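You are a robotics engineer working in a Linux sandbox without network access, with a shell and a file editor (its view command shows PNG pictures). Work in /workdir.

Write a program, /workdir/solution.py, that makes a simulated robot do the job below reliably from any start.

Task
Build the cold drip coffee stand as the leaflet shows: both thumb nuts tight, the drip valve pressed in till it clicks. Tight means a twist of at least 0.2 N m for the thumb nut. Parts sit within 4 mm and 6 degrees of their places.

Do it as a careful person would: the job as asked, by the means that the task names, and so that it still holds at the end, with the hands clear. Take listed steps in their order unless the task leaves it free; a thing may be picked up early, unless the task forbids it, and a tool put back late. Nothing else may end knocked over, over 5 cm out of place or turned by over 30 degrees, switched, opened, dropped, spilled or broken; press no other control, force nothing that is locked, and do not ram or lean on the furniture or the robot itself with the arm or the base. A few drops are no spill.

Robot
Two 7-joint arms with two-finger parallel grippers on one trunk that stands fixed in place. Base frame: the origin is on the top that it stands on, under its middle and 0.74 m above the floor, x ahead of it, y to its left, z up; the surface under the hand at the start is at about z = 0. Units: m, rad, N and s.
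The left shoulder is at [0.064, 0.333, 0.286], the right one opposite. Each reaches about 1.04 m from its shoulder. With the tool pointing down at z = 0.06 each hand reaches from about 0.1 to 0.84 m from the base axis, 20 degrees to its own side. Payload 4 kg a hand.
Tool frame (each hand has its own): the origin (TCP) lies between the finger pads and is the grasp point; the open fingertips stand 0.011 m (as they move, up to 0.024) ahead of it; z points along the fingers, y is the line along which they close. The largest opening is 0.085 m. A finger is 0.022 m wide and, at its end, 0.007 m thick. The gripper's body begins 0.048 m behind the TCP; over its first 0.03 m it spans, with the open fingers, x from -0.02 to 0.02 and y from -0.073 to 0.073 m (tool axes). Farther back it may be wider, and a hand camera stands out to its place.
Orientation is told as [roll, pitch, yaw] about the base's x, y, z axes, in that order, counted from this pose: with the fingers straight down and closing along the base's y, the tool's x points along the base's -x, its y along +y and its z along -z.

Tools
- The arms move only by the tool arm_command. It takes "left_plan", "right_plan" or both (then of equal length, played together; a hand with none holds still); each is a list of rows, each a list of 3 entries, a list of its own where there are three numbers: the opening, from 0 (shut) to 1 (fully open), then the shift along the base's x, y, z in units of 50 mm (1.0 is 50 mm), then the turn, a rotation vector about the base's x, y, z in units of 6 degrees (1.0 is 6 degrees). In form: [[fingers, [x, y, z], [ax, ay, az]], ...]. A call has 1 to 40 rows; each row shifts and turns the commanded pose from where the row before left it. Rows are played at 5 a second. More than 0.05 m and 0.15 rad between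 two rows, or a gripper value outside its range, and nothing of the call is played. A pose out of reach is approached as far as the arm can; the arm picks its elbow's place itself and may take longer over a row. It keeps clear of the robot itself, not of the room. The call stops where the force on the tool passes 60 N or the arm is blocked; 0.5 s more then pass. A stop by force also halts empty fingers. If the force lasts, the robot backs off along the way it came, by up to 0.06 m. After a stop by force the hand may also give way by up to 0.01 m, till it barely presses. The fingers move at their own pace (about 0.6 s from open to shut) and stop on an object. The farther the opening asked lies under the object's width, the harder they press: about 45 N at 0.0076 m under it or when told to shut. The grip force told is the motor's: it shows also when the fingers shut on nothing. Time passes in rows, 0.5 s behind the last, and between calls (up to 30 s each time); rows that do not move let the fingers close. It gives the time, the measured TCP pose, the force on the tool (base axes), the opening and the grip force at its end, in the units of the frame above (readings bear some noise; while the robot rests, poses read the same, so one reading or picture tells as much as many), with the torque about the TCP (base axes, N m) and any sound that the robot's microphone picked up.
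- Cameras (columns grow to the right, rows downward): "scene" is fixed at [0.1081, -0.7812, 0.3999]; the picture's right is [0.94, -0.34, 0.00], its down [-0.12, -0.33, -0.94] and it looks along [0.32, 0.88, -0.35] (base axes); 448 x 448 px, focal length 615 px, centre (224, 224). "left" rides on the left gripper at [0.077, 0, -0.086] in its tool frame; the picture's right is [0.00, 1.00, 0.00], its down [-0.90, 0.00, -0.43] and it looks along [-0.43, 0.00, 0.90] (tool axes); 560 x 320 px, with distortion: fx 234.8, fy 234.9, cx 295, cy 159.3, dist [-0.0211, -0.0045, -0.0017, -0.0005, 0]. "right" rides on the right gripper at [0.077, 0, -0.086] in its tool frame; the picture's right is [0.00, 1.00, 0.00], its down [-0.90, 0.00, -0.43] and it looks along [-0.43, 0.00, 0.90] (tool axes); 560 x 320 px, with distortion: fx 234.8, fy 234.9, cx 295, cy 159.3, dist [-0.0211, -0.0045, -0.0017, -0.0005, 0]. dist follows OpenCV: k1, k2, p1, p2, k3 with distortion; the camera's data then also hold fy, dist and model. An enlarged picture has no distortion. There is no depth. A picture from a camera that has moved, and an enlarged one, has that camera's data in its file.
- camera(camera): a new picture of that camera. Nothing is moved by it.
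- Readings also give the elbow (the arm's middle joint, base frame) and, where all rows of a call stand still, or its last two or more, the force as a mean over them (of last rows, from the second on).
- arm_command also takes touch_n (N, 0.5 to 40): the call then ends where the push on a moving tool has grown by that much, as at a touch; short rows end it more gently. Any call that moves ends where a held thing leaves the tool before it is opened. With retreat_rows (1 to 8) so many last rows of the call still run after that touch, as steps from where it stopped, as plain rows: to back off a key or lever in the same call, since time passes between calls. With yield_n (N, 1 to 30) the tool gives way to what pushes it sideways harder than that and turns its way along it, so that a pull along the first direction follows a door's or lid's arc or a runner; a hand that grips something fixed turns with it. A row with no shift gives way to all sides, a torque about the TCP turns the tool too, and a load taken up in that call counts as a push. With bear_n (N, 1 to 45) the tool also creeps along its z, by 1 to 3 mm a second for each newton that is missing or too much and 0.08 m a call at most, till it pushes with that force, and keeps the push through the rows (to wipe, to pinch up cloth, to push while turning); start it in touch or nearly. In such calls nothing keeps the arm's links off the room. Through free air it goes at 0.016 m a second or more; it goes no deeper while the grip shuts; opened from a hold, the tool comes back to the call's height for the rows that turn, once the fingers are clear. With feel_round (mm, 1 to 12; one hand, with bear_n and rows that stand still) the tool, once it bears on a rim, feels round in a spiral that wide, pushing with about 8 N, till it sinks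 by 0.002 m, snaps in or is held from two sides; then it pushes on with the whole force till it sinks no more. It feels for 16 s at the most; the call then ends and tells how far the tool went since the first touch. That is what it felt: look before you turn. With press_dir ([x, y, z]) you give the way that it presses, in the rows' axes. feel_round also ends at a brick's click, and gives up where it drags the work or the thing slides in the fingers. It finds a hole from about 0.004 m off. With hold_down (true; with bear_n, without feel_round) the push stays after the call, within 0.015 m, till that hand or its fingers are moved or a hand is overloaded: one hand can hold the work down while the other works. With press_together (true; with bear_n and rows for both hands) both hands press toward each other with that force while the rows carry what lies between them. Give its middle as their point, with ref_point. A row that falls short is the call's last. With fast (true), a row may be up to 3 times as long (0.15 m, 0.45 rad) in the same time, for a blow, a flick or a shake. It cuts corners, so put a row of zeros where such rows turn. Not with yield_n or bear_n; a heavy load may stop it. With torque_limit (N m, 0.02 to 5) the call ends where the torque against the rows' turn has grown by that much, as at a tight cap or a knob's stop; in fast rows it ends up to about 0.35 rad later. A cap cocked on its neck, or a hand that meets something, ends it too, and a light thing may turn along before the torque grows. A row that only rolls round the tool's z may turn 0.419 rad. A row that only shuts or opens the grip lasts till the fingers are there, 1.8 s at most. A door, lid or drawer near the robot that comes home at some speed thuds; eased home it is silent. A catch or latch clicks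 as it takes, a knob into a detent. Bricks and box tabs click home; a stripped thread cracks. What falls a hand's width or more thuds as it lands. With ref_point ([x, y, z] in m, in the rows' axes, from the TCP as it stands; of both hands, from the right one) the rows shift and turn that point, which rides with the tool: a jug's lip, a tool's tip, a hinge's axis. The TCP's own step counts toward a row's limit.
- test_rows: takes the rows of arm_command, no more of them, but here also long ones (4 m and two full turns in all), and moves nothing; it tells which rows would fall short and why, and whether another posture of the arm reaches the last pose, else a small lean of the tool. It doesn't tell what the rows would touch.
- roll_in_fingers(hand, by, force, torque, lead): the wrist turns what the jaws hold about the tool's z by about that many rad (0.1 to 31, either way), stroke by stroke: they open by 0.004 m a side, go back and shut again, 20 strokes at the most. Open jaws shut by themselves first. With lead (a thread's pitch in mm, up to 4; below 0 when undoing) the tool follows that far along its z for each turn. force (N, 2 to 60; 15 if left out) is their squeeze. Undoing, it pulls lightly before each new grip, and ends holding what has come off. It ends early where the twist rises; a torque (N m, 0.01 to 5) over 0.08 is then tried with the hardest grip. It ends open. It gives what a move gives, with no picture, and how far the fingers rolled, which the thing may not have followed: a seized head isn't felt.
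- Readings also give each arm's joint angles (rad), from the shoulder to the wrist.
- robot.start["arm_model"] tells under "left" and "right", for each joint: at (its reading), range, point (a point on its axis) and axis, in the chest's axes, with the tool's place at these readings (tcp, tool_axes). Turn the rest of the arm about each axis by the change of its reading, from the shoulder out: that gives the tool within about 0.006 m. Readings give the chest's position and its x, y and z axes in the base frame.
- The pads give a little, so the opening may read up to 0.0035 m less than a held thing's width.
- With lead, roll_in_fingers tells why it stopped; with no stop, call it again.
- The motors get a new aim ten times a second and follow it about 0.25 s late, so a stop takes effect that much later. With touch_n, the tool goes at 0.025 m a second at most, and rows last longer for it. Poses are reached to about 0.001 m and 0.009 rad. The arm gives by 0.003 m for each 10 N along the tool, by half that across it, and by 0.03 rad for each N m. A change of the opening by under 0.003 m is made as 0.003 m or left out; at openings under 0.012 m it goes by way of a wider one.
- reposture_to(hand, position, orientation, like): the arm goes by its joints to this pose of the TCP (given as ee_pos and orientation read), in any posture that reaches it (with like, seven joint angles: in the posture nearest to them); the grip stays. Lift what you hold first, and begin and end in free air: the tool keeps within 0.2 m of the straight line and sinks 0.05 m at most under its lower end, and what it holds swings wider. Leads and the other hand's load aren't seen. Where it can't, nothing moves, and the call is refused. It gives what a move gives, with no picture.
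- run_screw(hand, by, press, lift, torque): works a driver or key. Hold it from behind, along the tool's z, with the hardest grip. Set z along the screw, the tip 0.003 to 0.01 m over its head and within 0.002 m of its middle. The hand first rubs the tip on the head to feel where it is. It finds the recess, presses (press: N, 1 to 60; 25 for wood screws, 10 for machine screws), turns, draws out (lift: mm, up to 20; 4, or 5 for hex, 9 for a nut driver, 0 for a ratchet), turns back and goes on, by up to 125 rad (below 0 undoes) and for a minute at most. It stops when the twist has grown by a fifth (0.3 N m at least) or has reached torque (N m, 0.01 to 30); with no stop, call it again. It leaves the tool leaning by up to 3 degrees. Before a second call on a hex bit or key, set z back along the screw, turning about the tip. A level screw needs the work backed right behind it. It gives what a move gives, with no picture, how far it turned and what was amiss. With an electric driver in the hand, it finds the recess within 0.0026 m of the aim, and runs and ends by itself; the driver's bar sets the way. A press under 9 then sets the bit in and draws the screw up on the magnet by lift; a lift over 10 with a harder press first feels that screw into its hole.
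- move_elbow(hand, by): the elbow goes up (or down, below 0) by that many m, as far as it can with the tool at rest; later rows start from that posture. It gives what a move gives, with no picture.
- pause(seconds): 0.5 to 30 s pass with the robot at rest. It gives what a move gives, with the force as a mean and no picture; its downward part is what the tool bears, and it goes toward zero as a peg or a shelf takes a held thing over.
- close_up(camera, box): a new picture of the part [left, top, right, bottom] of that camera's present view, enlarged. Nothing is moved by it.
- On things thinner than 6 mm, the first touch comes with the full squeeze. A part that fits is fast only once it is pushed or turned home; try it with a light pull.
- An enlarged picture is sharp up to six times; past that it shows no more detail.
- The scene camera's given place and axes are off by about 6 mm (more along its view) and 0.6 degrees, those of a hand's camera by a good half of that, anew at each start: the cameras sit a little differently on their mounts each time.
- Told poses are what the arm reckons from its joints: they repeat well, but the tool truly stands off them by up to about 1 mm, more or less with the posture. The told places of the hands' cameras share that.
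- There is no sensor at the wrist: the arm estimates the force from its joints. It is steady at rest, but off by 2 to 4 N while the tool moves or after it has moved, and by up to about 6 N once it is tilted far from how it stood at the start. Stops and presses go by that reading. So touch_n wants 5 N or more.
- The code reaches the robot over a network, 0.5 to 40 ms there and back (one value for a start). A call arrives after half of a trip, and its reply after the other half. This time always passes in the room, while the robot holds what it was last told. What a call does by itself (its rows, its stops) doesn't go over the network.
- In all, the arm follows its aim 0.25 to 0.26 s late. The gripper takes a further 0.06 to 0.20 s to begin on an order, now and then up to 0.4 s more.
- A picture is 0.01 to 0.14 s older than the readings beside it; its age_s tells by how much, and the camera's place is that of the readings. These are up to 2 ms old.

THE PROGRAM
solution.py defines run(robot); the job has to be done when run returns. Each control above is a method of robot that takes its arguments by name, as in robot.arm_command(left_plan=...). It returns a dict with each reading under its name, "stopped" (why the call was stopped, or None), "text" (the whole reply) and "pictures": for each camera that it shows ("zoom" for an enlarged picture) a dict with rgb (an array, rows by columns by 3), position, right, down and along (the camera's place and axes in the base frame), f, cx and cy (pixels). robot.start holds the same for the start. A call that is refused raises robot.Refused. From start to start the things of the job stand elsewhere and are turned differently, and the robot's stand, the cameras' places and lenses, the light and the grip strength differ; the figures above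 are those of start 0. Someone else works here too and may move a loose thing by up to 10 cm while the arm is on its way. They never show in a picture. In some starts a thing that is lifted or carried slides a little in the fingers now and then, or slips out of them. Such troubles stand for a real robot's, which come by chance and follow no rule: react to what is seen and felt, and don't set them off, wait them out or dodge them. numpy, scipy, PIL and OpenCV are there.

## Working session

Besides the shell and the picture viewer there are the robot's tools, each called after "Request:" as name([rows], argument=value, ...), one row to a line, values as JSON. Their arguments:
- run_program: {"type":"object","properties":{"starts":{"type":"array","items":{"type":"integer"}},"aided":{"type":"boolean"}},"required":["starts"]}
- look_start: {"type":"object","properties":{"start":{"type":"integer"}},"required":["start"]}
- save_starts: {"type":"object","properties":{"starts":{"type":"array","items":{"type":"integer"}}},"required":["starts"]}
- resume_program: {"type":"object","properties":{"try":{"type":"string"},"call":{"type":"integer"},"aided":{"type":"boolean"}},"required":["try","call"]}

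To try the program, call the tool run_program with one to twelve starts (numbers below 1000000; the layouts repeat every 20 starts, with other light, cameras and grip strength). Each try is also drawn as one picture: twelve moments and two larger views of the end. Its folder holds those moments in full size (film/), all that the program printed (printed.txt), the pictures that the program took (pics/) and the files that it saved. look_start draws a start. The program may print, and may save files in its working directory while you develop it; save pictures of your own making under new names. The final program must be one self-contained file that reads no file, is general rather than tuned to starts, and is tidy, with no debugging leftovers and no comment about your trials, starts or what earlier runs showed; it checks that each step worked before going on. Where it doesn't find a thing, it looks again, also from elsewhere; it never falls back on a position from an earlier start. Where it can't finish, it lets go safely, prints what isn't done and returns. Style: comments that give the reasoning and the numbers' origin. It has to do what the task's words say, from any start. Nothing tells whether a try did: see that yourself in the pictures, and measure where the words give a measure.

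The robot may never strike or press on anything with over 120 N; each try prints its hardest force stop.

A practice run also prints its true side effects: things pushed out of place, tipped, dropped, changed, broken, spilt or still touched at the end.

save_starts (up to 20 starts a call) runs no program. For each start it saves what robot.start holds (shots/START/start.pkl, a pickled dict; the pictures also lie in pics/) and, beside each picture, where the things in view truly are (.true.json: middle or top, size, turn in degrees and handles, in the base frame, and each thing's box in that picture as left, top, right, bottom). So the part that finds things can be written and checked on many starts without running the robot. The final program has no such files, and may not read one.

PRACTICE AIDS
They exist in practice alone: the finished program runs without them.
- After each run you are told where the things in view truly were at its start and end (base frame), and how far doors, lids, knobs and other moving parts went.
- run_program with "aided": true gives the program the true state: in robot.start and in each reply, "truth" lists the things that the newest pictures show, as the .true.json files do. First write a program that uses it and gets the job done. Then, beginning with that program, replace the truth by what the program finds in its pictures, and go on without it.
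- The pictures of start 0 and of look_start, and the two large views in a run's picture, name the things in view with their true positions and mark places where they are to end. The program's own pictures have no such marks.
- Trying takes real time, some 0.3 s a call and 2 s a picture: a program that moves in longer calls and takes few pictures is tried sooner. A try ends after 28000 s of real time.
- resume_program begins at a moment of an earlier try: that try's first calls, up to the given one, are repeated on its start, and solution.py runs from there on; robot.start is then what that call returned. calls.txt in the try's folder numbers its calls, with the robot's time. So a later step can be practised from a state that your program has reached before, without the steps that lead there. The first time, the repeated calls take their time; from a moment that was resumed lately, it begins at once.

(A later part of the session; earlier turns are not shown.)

```bash
cd /workdir; ls; wc -l src/*.py; cat build.sh; cat src/a_geometry.py src/b_parts.py
```

```text
__pycache__
bak
build.sh
dv.py
lib0.py
meas.py
mont.py
pics
runs
shots
solution.py
src
start0
tmp
   297 src/a_geometry.py
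   169 src/b_parts.py
   431 src/c_vision.py
   235 src/d_motion.py
    83 src/dev.py
    34 src/dev_collect.py
    37 src/dev_drop.py
   134 src/e_plan.py
   256 src/f_task.py
   193 src/g_steps.py
   438 src/h_job.py
  2307 total
#!/bin/bash
cd /workdir; cat src/[a-h]_*.py "$@" > solution.py; python3 -m py_compile solution.py
import collections
import contextlib
import dataclasses
import functools
import itertools

import cv2
import numpy as np
from scipy import ndimage
from scipy.spatial.transform import Rotation

MM = 1e-3
DEG = np.pi / 180
UP = np.array([0.0, 0.0, 1.0])
HANDS = ("left", "right")


class Trouble(Exception):
    """A step did not work; the text says what was seen or felt."""


class NoWay(Trouble):
    """An arm cannot get to a pose."""


class Slip(Trouble):
    """The fingers have lost their hold on a part."""


# ----------------------------------------------------------------------------
# Frames (4 x 4 matrices) and solids
# ----------------------------------------------------------------------------

def frame(pos=(0, 0, 0), rot=np.eye(3)):
    T = np.eye(4)
    T[:3, :3], T[:3, 3] = rot, pos
    return T


def rot_y(a):
    c, s = np.cos(a), np.sin(a)
    return np.array([[c, 0, s], [0, 1, 0], [-s, 0, c]])


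def rot_z(a):
    c, s = np.cos(a), np.sin(a)
    return np.array([[c, -s, 0], [s, c, 0], [0, 0, 1]])


def rot_of(vector):
    return Rotation.from_rotvec(vector).as_matrix()


def turn_between(A, B):
    """Rotation vector, in base axes, that takes the axes of A to those of B."""
    return Rotation.from_matrix(B[:3, :3] @ A[:3, :3].T).as_rotvec()


def inverse(T):
    return frame(-T[:3, :3].T @ T[:3, 3], T[:3, :3].T)


def apply(T, points):
    return np.asarray(points) @ T[:3, :3].T + T[:3, 3]


def shifted(T, by):
    return frame(T[:3, 3] + by, T[:3, :3])


def standing(x, y, z=0.0, yaw=0.0):
    return frame((x, y, z), rot_z(yaw))


def yaw_of(T):
    return np.arctan2(T[1, 0], T[0, 0])


def lean_of(T):
    return np.arccos(np.clip(T[2, 2], -1, 1))


def is_upright(T):
    return lean_of(T) < 4 * DEG


def is_lying(T):
    return abs(T[2, 2]) < 0.7


def with_height(xy, z):
    return np.concatenate([xy, np.full((*xy.shape[:-1], 1), z)], axis=-1)


def unit(v):
    return v / np.maximum(np.linalg.norm(v, axis=-1, keepdims=True), 1e-12)


class Solid:
    """A box, or with a radius a cylinder, round the z axis; it may be bored along that axis."""

    def __init__(self, pose, half, radius=0.0, bore=0.0):
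        self.pose, self.half, self.radius, self.bore = pose, np.array(half, float), radius, bore
        reach = np.abs(pose[:3, :3]) @ (self.half + [radius, radius, 0])
        self.low, self.high = pose[:3, 3] - reach, pose[:3, 3] + reach
        self.size = np.sqrt(self.half @ self.half + radius ** 2)

    def moved(self, T):
        return Solid(T @ self.pose, self.half, self.radius, self.bore)

    def filled(self):
        return Solid(self.pose, self.half, self.radius)

    def distance(self, points):
        p = (points - self.pose[:3, 3]) @ self.pose[:3, :3]
        d = np.abs(p) - self.half
        side = (np.hypot(np.maximum(d[..., 0], 0), np.maximum(d[..., 1], 0))
                + np.minimum(np.maximum(d[..., 0], d[..., 1]), 0) - self.radius)
        if self.bore:
            side = np.maximum(side, self.bore - np.hypot(p[..., 0], p[..., 1]))
        return (np.hypot(np.maximum(side, 0), np.maximum(d[..., 2], 0))
                + np.minimum(np.maximum(side, d[..., 2]), 0))

    def hides(self, eye, points, grow=0.0):
        """Which of the points lie behind this solid, made larger by `grow`, as seen from the eye."""
        o = (eye - self.pose[:3, 3]) @ self.pose[:3, :3]
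        d = (points - eye) @ self.pose[:3, :3] + 1e-12

        def within(r):
            a, b = (d[:, :2] ** 2).sum(1), d[:, :2] @ o[:2]
            root = np.sqrt(np.maximum(b * b - a * (o[:2] @ o[:2] - r * r), 0))
            return (-b - root) / a, (-b + root) / a

        half = self.half + self.radius * np.array([1, 1, 0]) + grow
        ends = np.sort([(-half - o) / d, (half - o) / d], axis=0)
        enters, leaves = np.maximum(ends[0].max(1), 0), np.minimum(ends[1].min(1), 1)
        if self.radius:
            first, last = within(self.radius + grow)
            enters, leaves = np.maximum(enters, first), np.minimum(leaves, last)
        hidden = leaves > enters
        if self.bore > max(grow, 0):
            first, last = within(self.bore - grow)
            hidden &= (first > enters) | (last < leaves)
        return hidden

    def skin(self, step=7 * MM):
        """Points on the surface, closer together than a rod is thick."""
        def span(h):
            return np.linspace(-h, h, int(2 * h / step) + 2)

        hx, hy, hz = self.half
        if self.radius:
            a = np.linspace(0, 2 * np.pi, int(2 * np.pi * self.radius / step) + 5)
            ring = self.radius * np.c_[np.cos(a), np.sin(a)]
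            points = [(*p, z) for p in ring for z in span(hz)]
            points += [(*(k * p), z) for p in ring[::2] for k in (0.3, 0.65) for z in (-hz, hz)]
        else:
            grid = np.array(list(itertools.product(span(hx), span(hy), span(hz))))
            points = grid[np.isclose(np.abs(grid), self.half).any(1)]
        return apply(self.pose, points)


def box(x0, x1, y0, y1, z0, z1, bore=0):
    """Box between these bounds, in mm."""
    low, high = np.array([x0, y0, z0]) * MM, np.array([x1, y1, z1]) * MM
    return Solid(frame((low + high) / 2), np.abs(high - low) / 2, bore=bore * MM)


def cylinder(r, z0, z1, x=0, y=0, bore=0):
    """Cylinder along z, in mm."""
    middle = np.array([x, y, (z0 + z1) / 2]) * MM
    return Solid(frame(middle), (0, 0, abs(z1 - z0) / 2 * MM), r * MM, bore * MM)


def bar(a, b, half_x=0, half_y=0, radius=0):
    """Bar from a to b, in mm; half_x lies as near the x axis as it can."""
    a, b = np.array(a) * MM, np.array(b) * MM
    z = unit(b - a)
    y = unit(np.cross(z, [1, 1e-6, 0]))
    pose = frame((a + b) / 2, np.c_[np.cross(y, z), y, z])
    return Solid(pose, (half_x * MM, half_y * MM, np.linalg.norm(b - a) / 2), radius * MM)


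TABLE = box(20, 740, -720, 760, -30, 0)      # as far as things may stand on it
NOWHERE = frame(-UP)                        # the pose of a thing that has fallen, until it is found


def gap_between(points, solids, most=0.03):
    """Least distance from the points to the solids; more than `most` is of no interest."""
    low, high = points.min(0) - most, points.max(0) + most
    for solid in solids:
        if (solid.low < high).all() and (solid.high > low).all():
            near = points[((points > solid.low - most) & (points < solid.high + most)).all(1)]
            if len(near):
                most = min(most, solid.distance(near).min())
            if most <= 0:
                break
    return most


# ----------------------------------------------------------------------------
# The hand and the arm
# ----------------------------------------------------------------------------

FULL_OPEN = 0.085
FINGERS_DOWN = np.diag([-1.0, 1.0, -1.0])       # tool axes at orientation 0, 0, 0


def tool_pose(pos, heading, tilt=0.0):
    """The camera looks toward `heading`; a tilt swings the fingers that way too."""
    return frame(pos, rot_z(heading) @ rot_y(-tilt) @ FINGERS_DOWN)


def fingertip(width):
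    """How far the tips stand ahead of the TCP. They swing on links of 57 mm."""
    return min(0.024, np.sqrt(0.05715 ** 2 - (width / 2 - 0.0049) ** 2) - 0.032)


def finger_solids(width):
    w, tip = width / 2 / MM, fingertip(width) / MM
    solids = []
    for s in (1, -1):
        solids += [box(-11, 11, s * w, s * (w + 7.5), tip - 38, tip),
                   box(-9, 9, s * (w + 7), s * (w + 13), tip - 42, tip - 7)]
    return solids


def hand_solids(width):
    """The hand behind its fingers, in the tool frame, as measured in side views of it."""
    w, tip = width / 2 / MM, fingertip(width) / MM
    solids = [box(-20, 20, -22, 22, -62, -48), box(-20, 20, -42, 42, -98, -62),
              cylinder(38, -215, -98),
              bar((76, 0, -89), (87, 0, -113), 13, 13),        # camera
              bar((38, 0, -122), (73, 0, -108), 5, 6),         # its stalk
              box(37, 77, -46, 46, -168, -135),                # sensor head on the wrist
              box(-53, -30, -15, 15, -124, -83)]               # plug housing
    for s in (1, -1):
        knuckle, heel = (0, s * (w + 8), tip - 43), (0, s * (w + 25), tip - 48)
        top = (0, s * (56 + 0.2 * w), -66 - 0.55 * w)
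        solids += [bar((0, s * 13, -68), knuckle, 19, 6), bar(knuckle, heel, 14, 7),
                   bar(heel, top, 14, 8), bar(top, (0, s * 30, -80), 14, 8)]
    return solids


class Chain:
    """An arm as a ball shoulder, an elbow and a ball wrist (true to about 1 cm).

    Angles are counted about +z, +y, +z, +y, +z, +y, +z of the arm stretched upward.
    """

    def __init__(self, start, hand):
        model = start["arm_model"][hand]
        T, points, signs = np.eye(4), [], []
        for i, (point, axis, at) in enumerate(zip(model["point"], model["axis"], model["at"])):
            point, axis = apply(T, point), T[:3, :3] @ axis
            points.append(point)
            signs.append(np.sign(axis[1 if i % 2 else 2]))
            back = rot_of(-at * unit(axis))
            T = frame(point - back @ point, back) @ T
        heights = [points[1][2], points[3][2], points[5][2], apply(T, model["tcp"])[2]]
        self.upper, self.fore, self.hand = np.diff(heights)
        self.shoulder = np.array([*points[0][:2], heights[0]]) + start["chest position"]
        self.signs = np.array(signs)
        self.low, self.high = np.array(model["range"]).T

    def forward(self, a):
        """Tool pose and elbow for these angles."""
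        R = rot_z(a[0]) @ rot_y(a[1]) @ rot_z(a[2])
        elbow = self.shoulder + self.upper * R[:, 2]
        R = R @ rot_y(a[3])
        wrist = elbow + self.fore * R[:, 2]
        R = R @ rot_z(a[4]) @ rot_y(a[5]) @ rot_z(a[6] + np.pi)
        return frame(wrist + self.hand * R[:, 2], R), elbow

    def angles(self, T):
        """Angles with the elbow up; a wrist out of reach is drawn in or pushed out level."""
        d = T[:3, 3] - self.hand * T[:3, 2] - self.shoulder
        span = np.clip(np.linalg.norm(d), 0.2, 0.73)
        out = np.sqrt(max(span ** 2 - d[2] ** 2, 1e-4))
        u, f = self.upper, self.fore
        bend = np.arccos((span ** 2 - u * u - f * f) / (2 * u * f))
        lean = np.arctan2(out, d[2]) - np.arctan2(f * np.sin(bend), u + f * np.cos(bend))
        swing = np.arctan2(d[1], d[0])
        M = (rot_z(swing) @ rot_y(lean + bend)).T @ T[:3, :3] @ rot_z(np.pi)
        return np.array([swing, lean, 0, bend, np.arctan2(M[1, 2], M[0, 2]),
                         np.arccos(np.clip(M[2, 2], -1, 1)), np.arctan2(M[2, 1], -M[2, 0])])

    def limits(self):
        """The joints' ranges, kept off the stretched elbow and the flipped wrist."""
        low, high = self.low.copy(), self.high.copy()
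        low[[0, 3, 4, 5]] = -2.5, 0.35, -2.2, 0.15
        high[[0, 4]] = 2.5, 2.2
        return low, high

    def slack(self, a):
        low, high = self.limits()
        return min((a - low).min(), (high - a).min())


# ----------------------------------------------------------------------------
# The kit. Sizes are in mm, measured in enlarged pictures; z = 0 is a part's underside.
# ----------------------------------------------------------------------------

def ring(r, z, x=0):
    """An edge: rows of point and direction."""
    a = np.linspace(0, 2 * np.pi, int(np.clip(3 * r, 16, 64)), endpoint=False)
    c, s, o = np.cos(a), np.sin(a), np.zeros_like(a)
    return np.c_[(x + r * c) * MM, r * s * MM, o + z * MM, -s, c, o]


def line(a, b, step=3.0):
    a, b = np.array(a, float), np.array(b, float)
    count = int(np.clip(np.linalg.norm(b - a) / step, 3, 40))
    points = np.linspace(a, b, 2 * count + 1)[1::2] * MM
    return np.c_[points, np.tile(unit(b - a), (count, 1))]


def rectangle(x, y, z, corner=3):
    """Four edges, without the rounded corners."""
    return ([line((corner - x, s * y, z), (x - corner, s * y, z)) for s in (1, -1)]
            + [line((s * x, corner - y, z), (s * x, y - corner, z)) for s in (1, -1)])


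def outline(*profile):
    """The walls through these pairs of radius and height."""
    return [(*a, *b, 0) for a, b in zip(profile, profile[1:])]


# Colours against the table's, as ranges of log ratios: lightness, redness, yellowness.
BEIGE = (-0.6, 0.4), (-0.04, 0.04), (-0.05, 0.08)
WOOD = (-1.4, 0.0), (0.12, 0.32), (-0.14, 0.17)
BRASS = (-1.0, 0.5), (-0.22, -0.02), (0.22, 0.8)
ORANGE = (-1.2, -0.3), (-0.03, 0.28), (0.26, 0.75)
BLUE = (-1.0, 0.0), (-0.28, -0.06), (-0.5, -0.16)
BLACK = (-3.0, -0.6), (-0.05, 0.09), (-0.28, 0.06)
WHITE = (-0.15, 0.7), (-0.01, 0.06), (-0.2, -0.09)
STEEL = (-0.5, 0.6), (-0.01, 0.07), (-0.25, -0.1)
GLASS = (-0.45, 0.03), (-0.09, -0.04), (-0.14, 0.02)


class Kind:
    """A shape: solids to keep clear of, and sharp edges and round walls to find in pictures.

    A wall is (radius, z, radius, z, x of its axis); what shows of it is its outline.
    `slices` are the heights at which its cross-section is sought by its colour, `rest` is how
    high it stands over the table as the kit is laid out, and `pitches` are the angles at which
    it can come to rest by itself: 0 is upright, 90 on its side and 180 upside down.
    A thing of glass has `through`: edges that show only to an eye within 20 degrees of its axis.
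    """

    def __init__(self, name, solids, edges, walls, colour, slices, rest=0, pitches=(0,), is_round=True, through=()):
        self.name, self.solids, self.edges, self.walls = name, solids, edges, walls
        self.colour, self.slices, self.rest = colour, np.array(slices) * MM, rest * MM
        self.round, self.through, self.clear = is_round, through, bool(through)
        self.height = max(s.high[2] for s in solids)
        self.skin = np.vstack([s.skin() for s in solids])
        self.reach = np.linalg.norm(self.skin - UP * self.height / 2, axis=1).max()
        self.postures = [self.posture(rot_y(pitch * DEG)) for pitch in pitches]

    def posture(self, R):
        """The pose in which it rests on z = 0 when so turned, with its middle over the origin."""
        return frame(-R[:, 2] * [1, 1, 0] * self.height / 2 - UP * (self.skin @ R[2]).min(), R)

    def contour(self, eye):
        """All edges as they would show from this eye (in the shape's own frame)."""
        edges = list(self.edges)
        if unit(eye - UP * self.height / 2)[2] > np.cos(20 * DEG):
            edges += self.through
        for r0, z0, r1, z1, x in self.walls:
            east, north, height = eye / MM - [x, 0, 0]
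            r = r0 + (r1 - r0) * (height - z0) / (z1 - z0)
            if abs(r) < 0.8 * np.hypot(east, north):
                for side in (1, -1):
                    a = np.arctan2(north, east) + side * np.arccos(r / np.hypot(east, north))
                    c, s = np.cos(a), np.sin(a)
                    edges.append(line((x + r0 * c, r0 * s, z0), (x + r1 * c, r1 * s, z1)))
        return edges


RODS, ROD_TOP = (70, -70), 264
PLATE_TOP, RECESS_FLOOR = 22, 16
FOOT, FLOOR = 16, 20        # cup and tank: the foot that hangs in a shelf's hole, and the floor inside

BASE = Kind("base",
            [box(-95, 95, -55, 55, 0, PLATE_TOP - 0.6)]
            + [cylinder(3.9, PLATE_TOP, ROD_TOP - 1.5, x) for x in RODS]
            + [cylinder(2.9, ROD_TOP - 1.5, ROD_TOP, x) for x in RODS],
            [*rectangle(94.8, 55, PLATE_TOP - 0.6), ring(31.05, PLATE_TOP)]
            + [ring(r, ROD_TOP - z, x) for x in RODS for r, z in ((2.9, 0), (4, 1.5), (3.9, 17))],
            [(r, z0, r, z1, x) for x in RODS for r, z0, z1 in ((3.85, PLATE_TOP, 246), (4, 247, 262))],
            WOOD, [17], is_round=False)


def sleeve(name, length):
    return Kind(name, [cylinder(9.5, 0, length)], [ring(9.5, 0), ring(9.5, length)],
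                [(9.5, 0, 9.5, length, 0)], BLACK, [10, length / 2, length - 3], rest=10, pitches=(0, 90))


def beaker(name, height, colour):
    return Kind(name,
                [cylinder(19.5, 0, FOOT), cylinder(27.4, FOOT, FLOOR), cylinder(27.4, FLOOR, height, bore=24.4)],
                [ring(19.5, 0), ring(27.4, FOOT), ring(27.4, height), ring(24.4, height)],
                [(19.5, 0, 19.5, FOOT, 0), (27.4, FOOT, 27.4, height, 0)],
                colour, [FLOOR + 2, height - 5], pitches=(0, 90, 180))


def lid(name, hole, colour):
    return Kind(name, [cylinder(21, 0, 7), cylinder(27.5, 7, 15, bore=hole)],
                [ring(21, 0), ring(27.5, 7), ring(27.5, 15), ring(hole + 3, 15)], [(27.5, 7, 27.5, 15, 0)],
                colour, [13], pitches=(0, 90, 180))


LONG, SHORT = sleeve("long sleeve", 120), sleeve("short sleeve", 85)
CUP, TANK = beaker("grounds cup", 68, ORANGE), beaker("water tank", 101, BLUE)
CUP_LID, TANK_LID = lid("cup lid", 8, BLACK), lid("tank lid", 5, WHITE)
SHELF = Kind("shelf", [box(-88, 88, -28, 28, 0, 10, bore=21)],
             [*rectangle(88, 28, 10), *rectangle(88, 28, 0), ring(21.5, 10)]
             + [ring(5.5, 10, x) for x in RODS], [], WOOD, [9], rest=12, is_round=False)
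JUG = Kind("jug",
           [cylinder(29, 0, 60), cylinder(25.5, 60, 70), cylinder(22.5, 70, 86), cylinder(24, 86, 92, bore=21)],
           [ring(28, 1.3), ring(25.8, 4.4), ring(24, 92), ring(21.3, 92)],
           outline((28.8, 2), (28.8, 60), (22.1, 77.7), (24, 92))
           + outline((25.9, 5), (25.9, 60), (18.8, 78.2), (21.3, 92)),
           GLASS, [10, 50], pitches=(0, 90), through=[ring(28.8, 60), ring(18.8, 78.2)])
FILTER = Kind("filter", [cylinder(22.7, 0, 2), cylinder(2, 2, 33.5), cylinder(5.9, 33.5, 44), cylinder(5, 44, 45)],
              [ring(22.6, 1.2), ring(21, 2), ring(5.9, 33.5), ring(5, 45)],
              [(2, 3, 2, 33, 0), (5.9, 33.5, 5.9, 44, 0)], STEEL, [1], pitches=(0, 111.8))
NUT = Kind("thumb nut", [cylinder(9, 0, 5), cylinder(13.5, 5, 14, bore=4)],
           [ring(9, 0), ring(13.45, 5), ring(13.45, 14), ring(4.4, 14)], [(13.45, 5, 13.45, 14, 0)],
           BRASS, [11], pitches=(0, 90, 180))
VALVE = Kind("drip valve", [cylinder(4, 0, 108), cylinder(11, 108, 122)],
             [ring(10.9, 108.2), ring(10.9, 121.6)], [(4, 10, 4, 108, 0), (10.9, 108.2, 10.9, 121.6, 0)],
             BRASS, [45, 80, 115], rest=5, pitches=(86.3,))
# The leaflet is an A3 board that leans back (toward +y) against a stay.
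LEAFLET = Kind("leaflet", [bar((0, 3, 0), (0, 143, 262), 210, 3), box(-210, 210, 0, 193, 0, 2)],
               [line((-210, 0, 2), (210, 0, 2))]
               + [line((x, 0, 2), (x, 140, 264)) for x in (210, -210)], [], WHITE, [1], is_round=False)


class Thing:
    def __init__(self, kind, pose):
        self.kind, self.pose = kind, pose

    def solids(self):
        return [s.moved(self.pose) for s in self.kind.solids]

    def skin(self):
        return apply(self.pose, self.kind.skin)

    def middle(self):
        return apply(self.pose, UP * self.kind.height / 2)

    def ways(self, shift, rise=0.0):
        """Twists about its middle that move it by `shift` over the table, and by `rise` off it."""
        none, (x, y, z) = np.zeros(3), self.pose[:3, :3].T
        lying = is_lying(self.pose)
        twists = [np.r_[shift, 0, 0, none], np.r_[0, shift, 0, none], np.r_[UP * rise, none]]
        if lying or not self.kind.round:
            twists.append(np.r_[none, UP * shift / self.kind.reach])
        for axis in [unit(np.cross(UP, z))] if lying else [x, y]:
            twists.append(np.r_[none, axis * 2 * rise / self.kind.reach])
        return np.array([twist for twist in twists if twist.any()])


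def solids_of(things):
    return [s for thing in things for s in thing.solids()]
```

```bash
cd /workdir; cat src/c_vision.py
```

```text
# ----------------------------------------------------------------------------
# Pictures, and fitting known shapes to their edges
# ----------------------------------------------------------------------------

def motion(twist, pivot):
    """The motion that turns by twist[3:] about the pivot and shifts by twist[:3]."""
    R = rot_of(twist[3:])
    return frame(pivot - R @ pivot + twist[:3], R)


def solve(residuals, share, spread, rounds=4, start=None):
    """Least squares that gives outliers little say, for unknowns expected within `spread` of 0.

    `share` tells how much each residual counts.
    """
    p, unit_steps = np.zeros(len(spread)) if start is None else start / spread, np.eye(len(spread))
    for _ in range(rounds):
        r = residuals(p * spread)
        J = np.column_stack([(residuals((p + 1e-3 * e) * spread) - r) / 1e-3 for e in unit_steps])
        weight = share / (1 + (r / max(1.0, 1.5 * np.median(np.abs(r)))) ** 2)
        p = p - np.linalg.solve(J.T @ (J * weight[:, None]) + unit_steps, J.T @ (weight * r) + p)
    return p * spread


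def sample(image, uv):
    """The image's values between its pixels."""
    flat = uv.reshape(-1, 2).astype(np.float32)
    rows = np.resize(flat, (-(-len(flat) // 1024), 1024, 2))
    out = cv2.remap(image, rows, None, cv2.INTER_LINEAR, borderMode=cv2.BORDER_REPLICATE)
    return out.reshape(-1, *image.shape[2:])[:len(flat)].reshape(*uv.shape[:-1], *image.shape[2:])


class View:
    """One undistorted picture, with the camera's pose and what of the robot stands in its way."""

    DIRECTIONS = 12

    def __init__(self, picture, pose, robot_solids):
        self.rgb = picture["rgb"].astype(np.float32)
        self.f, self.centre = picture["f"], np.array([picture["cx"], picture["cy"]])
        self.size = np.array(self.rgb.shape[1::-1])
        self.pose, self.robot = pose, robot_solids
        self.smooth = cv2.GaussianBlur(self.rgb, (0, 0), 1.0)
        self.slopes = [cv2.Sobel(self.smooth, -1, *axis, scale=1 / 8) for axis in ((1, 0), (0, 1))]
        # Contrast counts against the brightness around, but not against black, which is all grain.
        self.light = cv2.GaussianBlur(self.rgb.mean(2), (0, 0), 3.0) + 30

    def project(self, points, pose=None):
        pose = self.pose if pose is None else pose
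        p = (points - pose[:3, 3]) @ pose[:3, :3]
        return p[..., :2] / np.maximum(p[..., 2:], 1e-3) * self.f + self.centre

    def scale(self, points):
        """Pixels per metre at these points."""
        return self.f / np.maximum((points - self.pose[:3, 3]) @ self.pose[:3, 2], 0.02)

    def shows(self, points, screens=(), own=()):
        """Which points are in the picture, and not behind the hand, other things or their own."""
        uv = self.project(points)
        seen = ((uv > 4) & (uv < self.size - 5)).all(1)
        eye, middle = self.pose[:3, 3], points.mean(0)
        ray, spread = middle - eye, np.linalg.norm(points - middle, axis=1).max() + 5 * MM
        for solids, grow in ((own, -0.3 * MM), (self.robot, 3 * MM), (screens, 1 * MM)):
            for solid in solids:
                part = np.clip((solid.pose[:3, 3] - eye) @ ray / (ray @ ray), 0, 1)
                aside = np.linalg.norm(eye + part * ray - solid.pose[:3, 3])
                if aside < spread + solid.size and seen.any():
                    seen[seen] = ~solid.hides(eye, points[seen], grow)
        return seen

    def floor(self):
        """Where the rays of every fourth pixel meet the table's plane."""
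        uv = np.mgrid[2:self.size[1]:4, 2:self.size[0]:4][::-1].transpose(1, 2, 0)
        rays = with_height((uv - self.centre) / self.f, 1.0) @ self.pose[:3, :3].T
        return self.pose[:3, 3] + rays * (self.pose[2, 3] / np.maximum(-rays[..., 2:], 0.1))

    def free_of(self, solids, grow):
        """1 for the pixels that show none of these solids, else 0."""
        free = np.ones(self.floor.shape[:2], np.float32)
        for solid in solids:
            free.flat[solid.hides(self.pose[:3, 3], self.floor.reshape(-1, 3), grow)] = 0
        return (cv2.resize(free, tuple(self.size)) > 0.7).astype(np.float32)

    def colours(self):
        """Per pixel: lightness, redness and yellowness against the table's, and 1 if not the robot."""
        free = self.free_of(self.robot, 5 * MM)
        logs = np.log(self.smooth + 8)
        table = (free[2::4, 2::4] > 0) & (TABLE.distance(self.floor) < 1 * MM)
        logs -= np.median(logs[2::4, 2::4][table] if table.sum() > 50 else logs[free > 0], axis=0)
        r, g, b = logs.transpose(2, 0, 1)
        return [(r + g + b) / 3, r - 1.5 * g + 0.5 * b, g - b], free

    def likeness(self, colour):
        """Per pixel, how well (0 to 1) it has this colour."""
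        off = [np.maximum(np.maximum(low - value, value - high), 0) / soft
               for value, (low, high), soft in zip(self.colours[0], colour, (0.15, 0.02, 0.03))]
        return np.exp(-sum(o * o for o in off))

    def contour(self, things, screens=()):
        """Points on the things' visible edges, the edges' normals in the picture, and their numbers."""
        edges = []
        for thing in things:
            for rows in thing.kind.contour(apply(inverse(thing.pose), self.pose[:3, 3])):
                edges.append(np.c_[apply(thing.pose, rows[:, :3]), rows[:, 3:] @ thing.pose[:3, :3].T,
                                   np.full(len(rows), len(edges))])
        edges = np.vstack(edges)
        edges = edges[self.shows(edges[:, :3], screens, solids_of(t for t in things if not t.kind.clear))]
        points = edges[:, :3]
        along = (self.project(points + 1e-4 * edges[:, 3:6]) - self.project(points)) / 1e-4
        # An edge that runs along the line of sight has no direction in the picture.
        good = np.linalg.norm(along, axis=1) > 0.15 * self.scale(points)
        return points[good], unit(along[good])[:, ::-1] * [1, -1], edges[good, 6].astype(int)

    @staticmethod
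    def contrast(east, south, normal):
        """Colour slope across an edge, less a part of that along it."""
        c, s = normal[..., :1], normal[..., 1:]
        return (np.linalg.norm(east * c + south * s, axis=-1)
                - 0.6 * np.linalg.norm(south * c - east * s, axis=-1))

    def edge_maps(self):
        """For each direction of the normal, how clear (0 to 255) an edge each pixel is."""
        angles = np.arange(self.DIRECTIONS) * np.pi / self.DIRECTIONS
        xx, yy, xy = ((self.slopes[i] * self.slopes[k]).sum(2) for i, k in ((0, 0), (1, 1), (0, 1)))
        across = [np.sqrt(np.abs(c * c * xx + s * s * yy + 2 * c * s * xy)) / self.light
                  for c, s in zip(np.cos(angles).tolist(), np.sin(angles).tolist())]
        along = np.roll(across, self.DIRECTIONS // 2, axis=0)
        return (255 * clearness(across - 0.6 * along)).astype(np.uint8)

    def edge_scores(self, points, normals, spread):
        """For rows of points, the summed clearness of the best edges within `spread` pixels."""
        uv = np.clip(np.round(self.project(points)), 0, self.size - 1).astype(int)
        n = int(round(spread))
        low, high = np.maximum(uv.min((0, 1)) - n, 0), uv.max((0, 1)) + n + 1
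        disc = cv2.getStructuringElement(cv2.MORPH_ELLIPSE, (2 * n + 1, 2 * n + 1))
        maps = np.array([cv2.dilate(m[low[1]:high[1], low[0]:high[0]], disc) for m in self.edge_maps])
        direction = np.round(np.arctan2(normals[:, 1], normals[:, 0]) * len(maps) / np.pi).astype(int)
        return maps[direction % len(maps), uv[..., 1] - low[1], uv[..., 0] - low[0]].sum(1, dtype=int)

    def edges_near(self, points, normals, within):
        """For each point the best edge along its normal: where it is, and how clear (0 to 1)."""
        uv = self.project(points)
        reach = np.maximum(within * self.scale(points), 1.2)[:, None]
        steps = np.linspace(-1.6, 1.6, 25)
        at = uv[:, None] + (reach * steps)[..., None] * normals[:, None]
        slope = self.contrast(*(sample(s, at) for s in self.slopes), normals[:, None])
        slope /= sample(self.light, uv)[:, None]
        before, here, after = slope[:, :-2], slope[:, 1:-1], slope[:, 2:]
        worth = np.where((here >= before) & (here > after), here, 0) * np.exp(-0.5 * steps[1:-1] ** 2)
        pick = np.arange(len(uv)), worth.argmax(1)
        bend = np.minimum(before[pick] - 2 * here[pick] + after[pick], -1e-9)
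        exact = np.clip((before[pick] - after[pick]) / (2 * bend), -0.5, 0.5)
        offset = (steps[1:-1][pick[1]] + exact * (steps[1] - steps[0]))[:, None] * reach
        return uv + offset * normals, clearness(worth[pick])


def clearness(slope):
    """Grain makes slopes of up to 0.008 a pixel; a tenth of contrast makes 0.04."""
    slope = np.maximum(slope - 0.006, 0)
    return slope / (slope + 0.02)


class Match:
    """Edges of things, paired with the edges that a view shows near them when they are `moved`."""

    def __init__(self, view, things, screens, within, moved=np.eye(4)):
        self.view = view
        points, self.normals, edge = view.contour([Thing(t.kind, moved @ t.pose) for t in things], screens)
        self.points = apply(inverse(moved), points)
        self.found, self.clear = np.zeros((0, 2)), np.zeros(0)
        if len(points):
            self.found, self.clear = view.edges_near(points, self.normals, within)
        # An edge is good to 0.4 pixel, and a shape to 0.2 mm. Along one edge these errors
        # are much alike, so that it counts as six points at the most.
        self.weight = self.clear / np.hypot(0.4, 0.2 * MM * view.scale(points))
        self.share = np.minimum(1, 6 / np.bincount(edge)[edge])

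    def residuals(self, moved, camera=None):
        uv = self.view.project(apply(moved, self.points), camera)
        return ((uv - self.found) * self.normals).sum(1) * self.weight


def search(views, things, screens, twists, pivot, count):
    """The best few points of a grid of -1 to 1 times each twist."""
    contours = [(view, *view.contour(things, screens)) for view in views]
    contours = [(view, points[::len(points) // 150 + 1], normals[::len(points) // 150 + 1])
                for view, points, normals, _ in contours if len(points)]
    if not contours:
        return []
    points = np.vstack([c[1] for c in contours])
    travel = np.array([np.linalg.norm(apply(motion(t, pivot), points) - points, axis=1).mean()
                       for t in twists])
    step = max(1.0 * MM, (np.prod(2 * travel) / 3000) ** (1 / len(twists)))
    axes = [np.linspace(-1, 1, 2 * n + 1) if n else [0] for n in np.round(travel / step).astype(int)]
    grid = np.array(list(itertools.product(*axes)), float)
    motions = grid @ twists
    turns = Rotation.from_rotvec(motions[:, 3:]).as_matrix()
    score = 0
    for view, points, normals in contours:
        moved = (points - pivot) @ turns.transpose(0, 2, 1) + pivot + motions[:, None, :3]
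        score = score + view.edge_scores(moved, normals, 0.5 * step * view.scale(points).mean())
    score = score.reshape([len(a) for a in axes])
    peaks = np.flatnonzero(score == ndimage.maximum_filter(score, 3))
    return grid[peaks[np.argsort(-score.flat[peaks])][:count]]


class Fit:
    """A motion of things, how clearly the pictures bear it out (0 to 1), and on how many points."""

    def __init__(self, moved=np.eye(4), support=0.0, points=0):
        self.moved, self.support, self.points = moved, support, points

    def bears_out(self, thing):
        """The edges of glass are about half as clear as others."""
        return self.support > (0.3 if thing.kind.clear else 0.45)


def refine(views, things, screens, twists, pivot, p=None):
    """The motion near p times the twists that fits best; the twists are what may be expected."""
    twists = np.array(twists, float)
    p = np.zeros(len(twists)) if p is None else p
    for within in (1.5, 1.0, 0.6, None):
        moved = motion(p @ twists, pivot)
        matches = [Match(view, things, screens, (within or 0.5) * MM, moved) for view in views]
        clear, share = np.concatenate([m.clear for m in matches]), np.concatenate([m.share for m in matches])
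        if len(clear) < 10:
            return Fit()
        if within:
            p = solve(lambda q: np.concatenate([m.residuals(motion(q @ twists, pivot)) for m in matches]),
                      share, np.ones(len(twists)), 3, p)
    # A thing that has slid along its length still fits on its long edges, but not on most edges.
    return Fit(moved, min(clear.mean(), np.average(clear, weights=share)), len(clear))


def fit(views, things, screens, twists, pivot, count=4):
    """The motion, within the twists, that lays the things' edges best on those of the pictures."""
    twists = np.array(twists, float)
    fits = [refine(views, things, screens, twists, pivot, p)
            for p in search(views, things, screens, twists, pivot, count)]
    return max(fits, key=lambda f: f.support * np.sqrt(f.points), default=Fit())


def track(views, things, screens, usual, utmost, pivot):
    """As fit, for things that are off by the usual, unless the pictures speak for more.

    By chance, or on a shadow's edge, a wrong pose may gain up to 0.06 of support.
    """
    near = refine(views, things, screens, usual, pivot)
    far = fit(views, things, screens, utmost, pivot)
    return far if far.support > near.support + 0.08 and far.points > 0.7 * near.points else near


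def on_table(shift, turn=0.0):
    """The ways in which a standing thing can be off."""
    twists = np.diag([shift, shift, 0, 0, 0, turn])
    return twists[twists.any(1)]


def camera_frame(picture):
    axes = np.column_stack([picture[key] for key in ("right", "down", "along")])
    return frame(picture["position"], Rotation.from_matrix(axes).as_matrix())


class Camera:
    """A hand's camera, with its mount as told and the error of that as calibrated."""

    WIDE = [95, 0, 495, 226]        # the part of the picture that the open fingers leave free

    def __init__(self, arm, picture):
        self.arm, self.picture = arm, picture
        self.mount = inverse(arm.pose) @ camera_frame(picture)
        self.error = np.eye(4)

    def foresee(self, T):
        """The view as it would be from this pose of the tool, for telling what would be hidden."""
        return View(self.picture, T @ self.mount @ self.error, self.arm.hand_screens(T))

    def box_round(self, points, margin):
        """The box, in the camera's own pixels, that holds these points with a margin in m."""
        p = apply(inverse(self.arm.pose @ self.mount @ self.error), points)
        depth = np.maximum(p[:, 2:], 0.03)
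        f, size = self.picture["f"], np.array(self.picture["rgb"].shape[1::-1])
        uv = p[:, :2] / depth * f + [self.picture["cx"], self.picture["cy"]]
        low = np.clip((uv - margin * f / depth).min(0), 0, size)
        high = np.clip((uv + margin * f / depth).max(0), 0, size)
        span = size * np.clip(((high - low) / size).max(), 1 / 6, 1)    # sharp up to six times
        low = np.clip((low + high - span) / 2, 0, size - span)
        return np.round(np.r_[low, low + span]).astype(int).tolist()

    def look(self, points=None, margin=8 * MM):
        """A new picture, enlarged to these points if there are any."""
        arm = self.arm
        part = self.WIDE if points is None else self.box_round(points, margin)
        picture = arm.robot.close_up(camera=arm.name, box=part)["pictures"]["zoom"]
        # The camera's axes are told more finely than the tool's orientation.
        tool = frame(arm.pose[:3, 3], camera_frame(picture)[:3, :3] @ self.mount[:3, :3].T)
        return View(picture, tool @ self.mount @ self.error, arm.screens())

    def calibrate(self, views, base, screens):
        """Finds the mount's error from views of the base all round, and the base with it."""
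        middle, matches = base.pose[:3, 3], []
        for view in views:
            slack = np.vstack([on_table(12 * MM, 3 * DEG), [0, 0, 8 * MM, 0, 0, 0]])
            found = fit([view], [base], screens, slack, middle)
            if found.support > 0.5:
                matches.append(Match(view, [base], screens, 0.8 * MM, found.moved))
        if len(matches) < 3:
            return False

        def unpack(p):
            return motion(p[:6], np.zeros(3)), motion(np.array([p[6], p[7], 0, 0, 0, p[8]]), middle)

        def residuals(p):
            error, moved = unpack(p)
            return np.concatenate([m.residuals(shifted(moved, own), m.view.pose @ error)
                                   for m, own in zip(matches, p[9:].reshape(-1, 3))])

        # The mount is off by about 3.5 mm and 0.35 degrees; each pose has a little error of its own.
        spread = np.r_[[3.5 * MM] * 3, [0.35 * DEG] * 3, 10 * MM, 10 * MM, 3 * DEG,
                       [0.15 * MM] * 3 * len(matches)]
        error, moved = unpack(solve(residuals, np.concatenate([m.share for m in matches]), spread, 8))
        self.error, base.pose = self.error @ error, moved @ base.pose
        return True


# ----------------------------------------------------------------------------
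# Seeking things all over the table
# ----------------------------------------------------------------------------

CELL = 2.5 * MM
GROUND = np.mgrid[TABLE.low[0]:TABLE.high[0]:CELL, TABLE.low[1]:TABLE.high[1]:CELL].transpose(1, 2, 0)


def colour_maps(views, colour, heights, explained=()):
    """Over the table, at each height: summed likeness to the colour, and the summed weights."""
    maps = np.zeros((len(heights), *GROUND.shape[:2], 2), np.float32)
    for view in views:
        weight = view.colours[1] * view.free_of(explained, 2 * MM)
        layers = np.dstack([view.likeness(colour) * weight, weight])
        for total, z in zip(maps, heights):
            uv = view.project(with_height(GROUND, z)).astype(np.float32)
            total += cv2.remap(layers, uv, None, cv2.INTER_LINEAR)
    return maps


def table_top(views):
    """The table's extent: as far as rows and columns of cells have its colour."""
    like, weight = colour_maps(views, BEIGE, [0.0])[0].transpose(2, 0, 1)
    rows, columns = (np.flatnonzero(((like > 0.5 * weight) & (weight > 0.5)).mean(axis) > 0.1)
                     for axis in (1, 0))
    (x0, y0), (x1, y1) = GROUND[rows[0], columns[0]] / MM, GROUND[rows[-1], columns[-1]] / MM
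    return box(x0, x1, y0, y1, -30, 0)


def far_edge(views):
    """Where the table ends at the wall: straight ahead of the cameras, the steepest fall in brightness."""
    xs, falls = np.arange(0.64, 0.88, CELL), []
    for view in views:
        strip = np.stack(np.meshgrid(xs, view.pose[1, 3] + np.linspace(-0.1, 0.1, 21)), axis=-1)
        bright = np.log(sample(view.smooth, view.project(with_height(strip, 0.0))).mean(2) + 8)
        falls.append(bright[:, :-4] - bright[:, 4:])
    return xs[2 + np.median(np.vstack(falls), axis=0).argmax()]


def spots(views, kind, posture, ground, taken, explained, count):
    """Poses on the ground at which the colours are most like the kind's cross-sections, and unlike them around."""
    n = int((kind.reach + 0.02) / CELL)
    patch = np.mgrid[-n:n + 1, -n:n + 1].transpose(1, 2, 0) * CELL
    solids = [s.filled().moved(posture) for s in kind.solids]
    heights = np.unique(np.round(apply(posture, np.outer(kind.slices, UP))[:, 2], 4))
    maps = colour_maps(views, kind.colour, heights, explained)
    yaws = (np.arange(-135, -44, 4) if kind is LEAFLET else np.arange(0, 180, 6) if not kind.round
            else np.arange(0, 360, 8) if is_lying(posture) else np.zeros(1)) * DEG
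    scores = []
    for yaw in yaws:
        score = 0
        for z, layers in zip(heights, maps):
            points = with_height(patch, z) @ rot_z(yaw)
            depth = np.min([s.distance(points) for s in solids if s.low[2] < z < s.high[2]], axis=0)
            for mask, sign in ((depth < -0.5 * MM, 1), ((depth > 3 * MM) & (depth < 14 * MM), -1)):
                mean = cv2.filter2D(layers, -1, (mask / max(mask.sum(), 1)).astype(np.float32))
                score = score + sign * mean[..., 0] / (mean[..., 1] + 0.2)
        scores.append(score / len(maps))
    best, score = np.argmax(scores, axis=0), np.max(scores, axis=0)
    score[ground.filled().distance(with_height(GROUND, ground.high[2])) > 5 * MM] = 0
    for solid in taken:
        score[solid.filled().distance(with_height(GROUND, max(heights[0], ground.high[2] + 5 * MM))) < 3 * MM] = 0
    peaks = np.argwhere((score == ndimage.maximum_filter(score, 9)) & (score > max(0.1, 0.3 * score.max())))
    peaks = sorted(map(tuple, peaks), key=lambda k: -score[k])[:count]
    return [(standing(*GROUND[k], 0, yaws[best[k]]), score[k]) for k in peaks]


def detect(views, kind, posture, ground, known, fixed, riders=()):
    """Where one more thing of this kind may rest on the ground: pairs of how sure (0 to 1) and the thing.

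    `riders` are things that it carries, posed in its frame.
    """
    screens, posture = solids_of(known), shifted(posture, UP * ground.high[2])
    alike = (WHITE, STEEL) if kind.colour in (WHITE, STEEL) else (kind.colour,)
    explained = solids_of(t for t in known if t.kind.colour in alike)
    # Colours hardly tell one end of a lying thing, or of the base, from the other.
    ends = (0, np.pi) if riders or is_lying(posture) else (0,)
    sightings = []
    for (spot, colour), end in itertools.product(spots(views, kind, posture, ground, screens + fixed, explained, 6), ends):
        thing = Thing(kind, spot @ standing(0, 0, 0, end) @ posture)
        things = [thing] + [Thing(t.kind, thing.pose @ t.pose) for t in riders]
        found = fit(views, things, screens, thing.ways(0.03 if kind is LEAFLET else 0.012), thing.middle(), 2)
        # One whole view of a small part has some 80 points on its edges.
        sure = found.support * np.sqrt(colour * min(1.0, found.points / 150))
        sightings.append((sure, Thing(kind, found.moved @ thing.pose)))
    return sightings


def examine(views, kind, rests, near, screens):
    """The pose near this point, in any of the rests or leaning on something, that close views bear out; or None."""
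    best, most = None, 0.36 if kind.clear else 0.52     # the best of many wrong poses reaches a little less
    for (posture, ground), rise in itertools.product(rests, (0, 0.2 * kind.reach)):
        if ground.filled().distance(np.r_[near[:2], ground.high[2]]) > 15 * MM:
            continue
        for yaw in range(0, 360, 24) if is_lying(posture) else (0,) if kind.round else range(0, 180, 15):
            thing = Thing(kind, standing(*near[:2], ground.high[2] + rise, yaw * DEG) @ posture)
            found = fit(views, [thing], screens, thing.ways(15 * MM, rise), thing.middle(), 1)
            support = found.support - 0.08 * bool(rise)     # more freedom always fits a little better
            if support > most and found.points > 50:
                best, most = found.moved @ thing.pose, support
    return best
```

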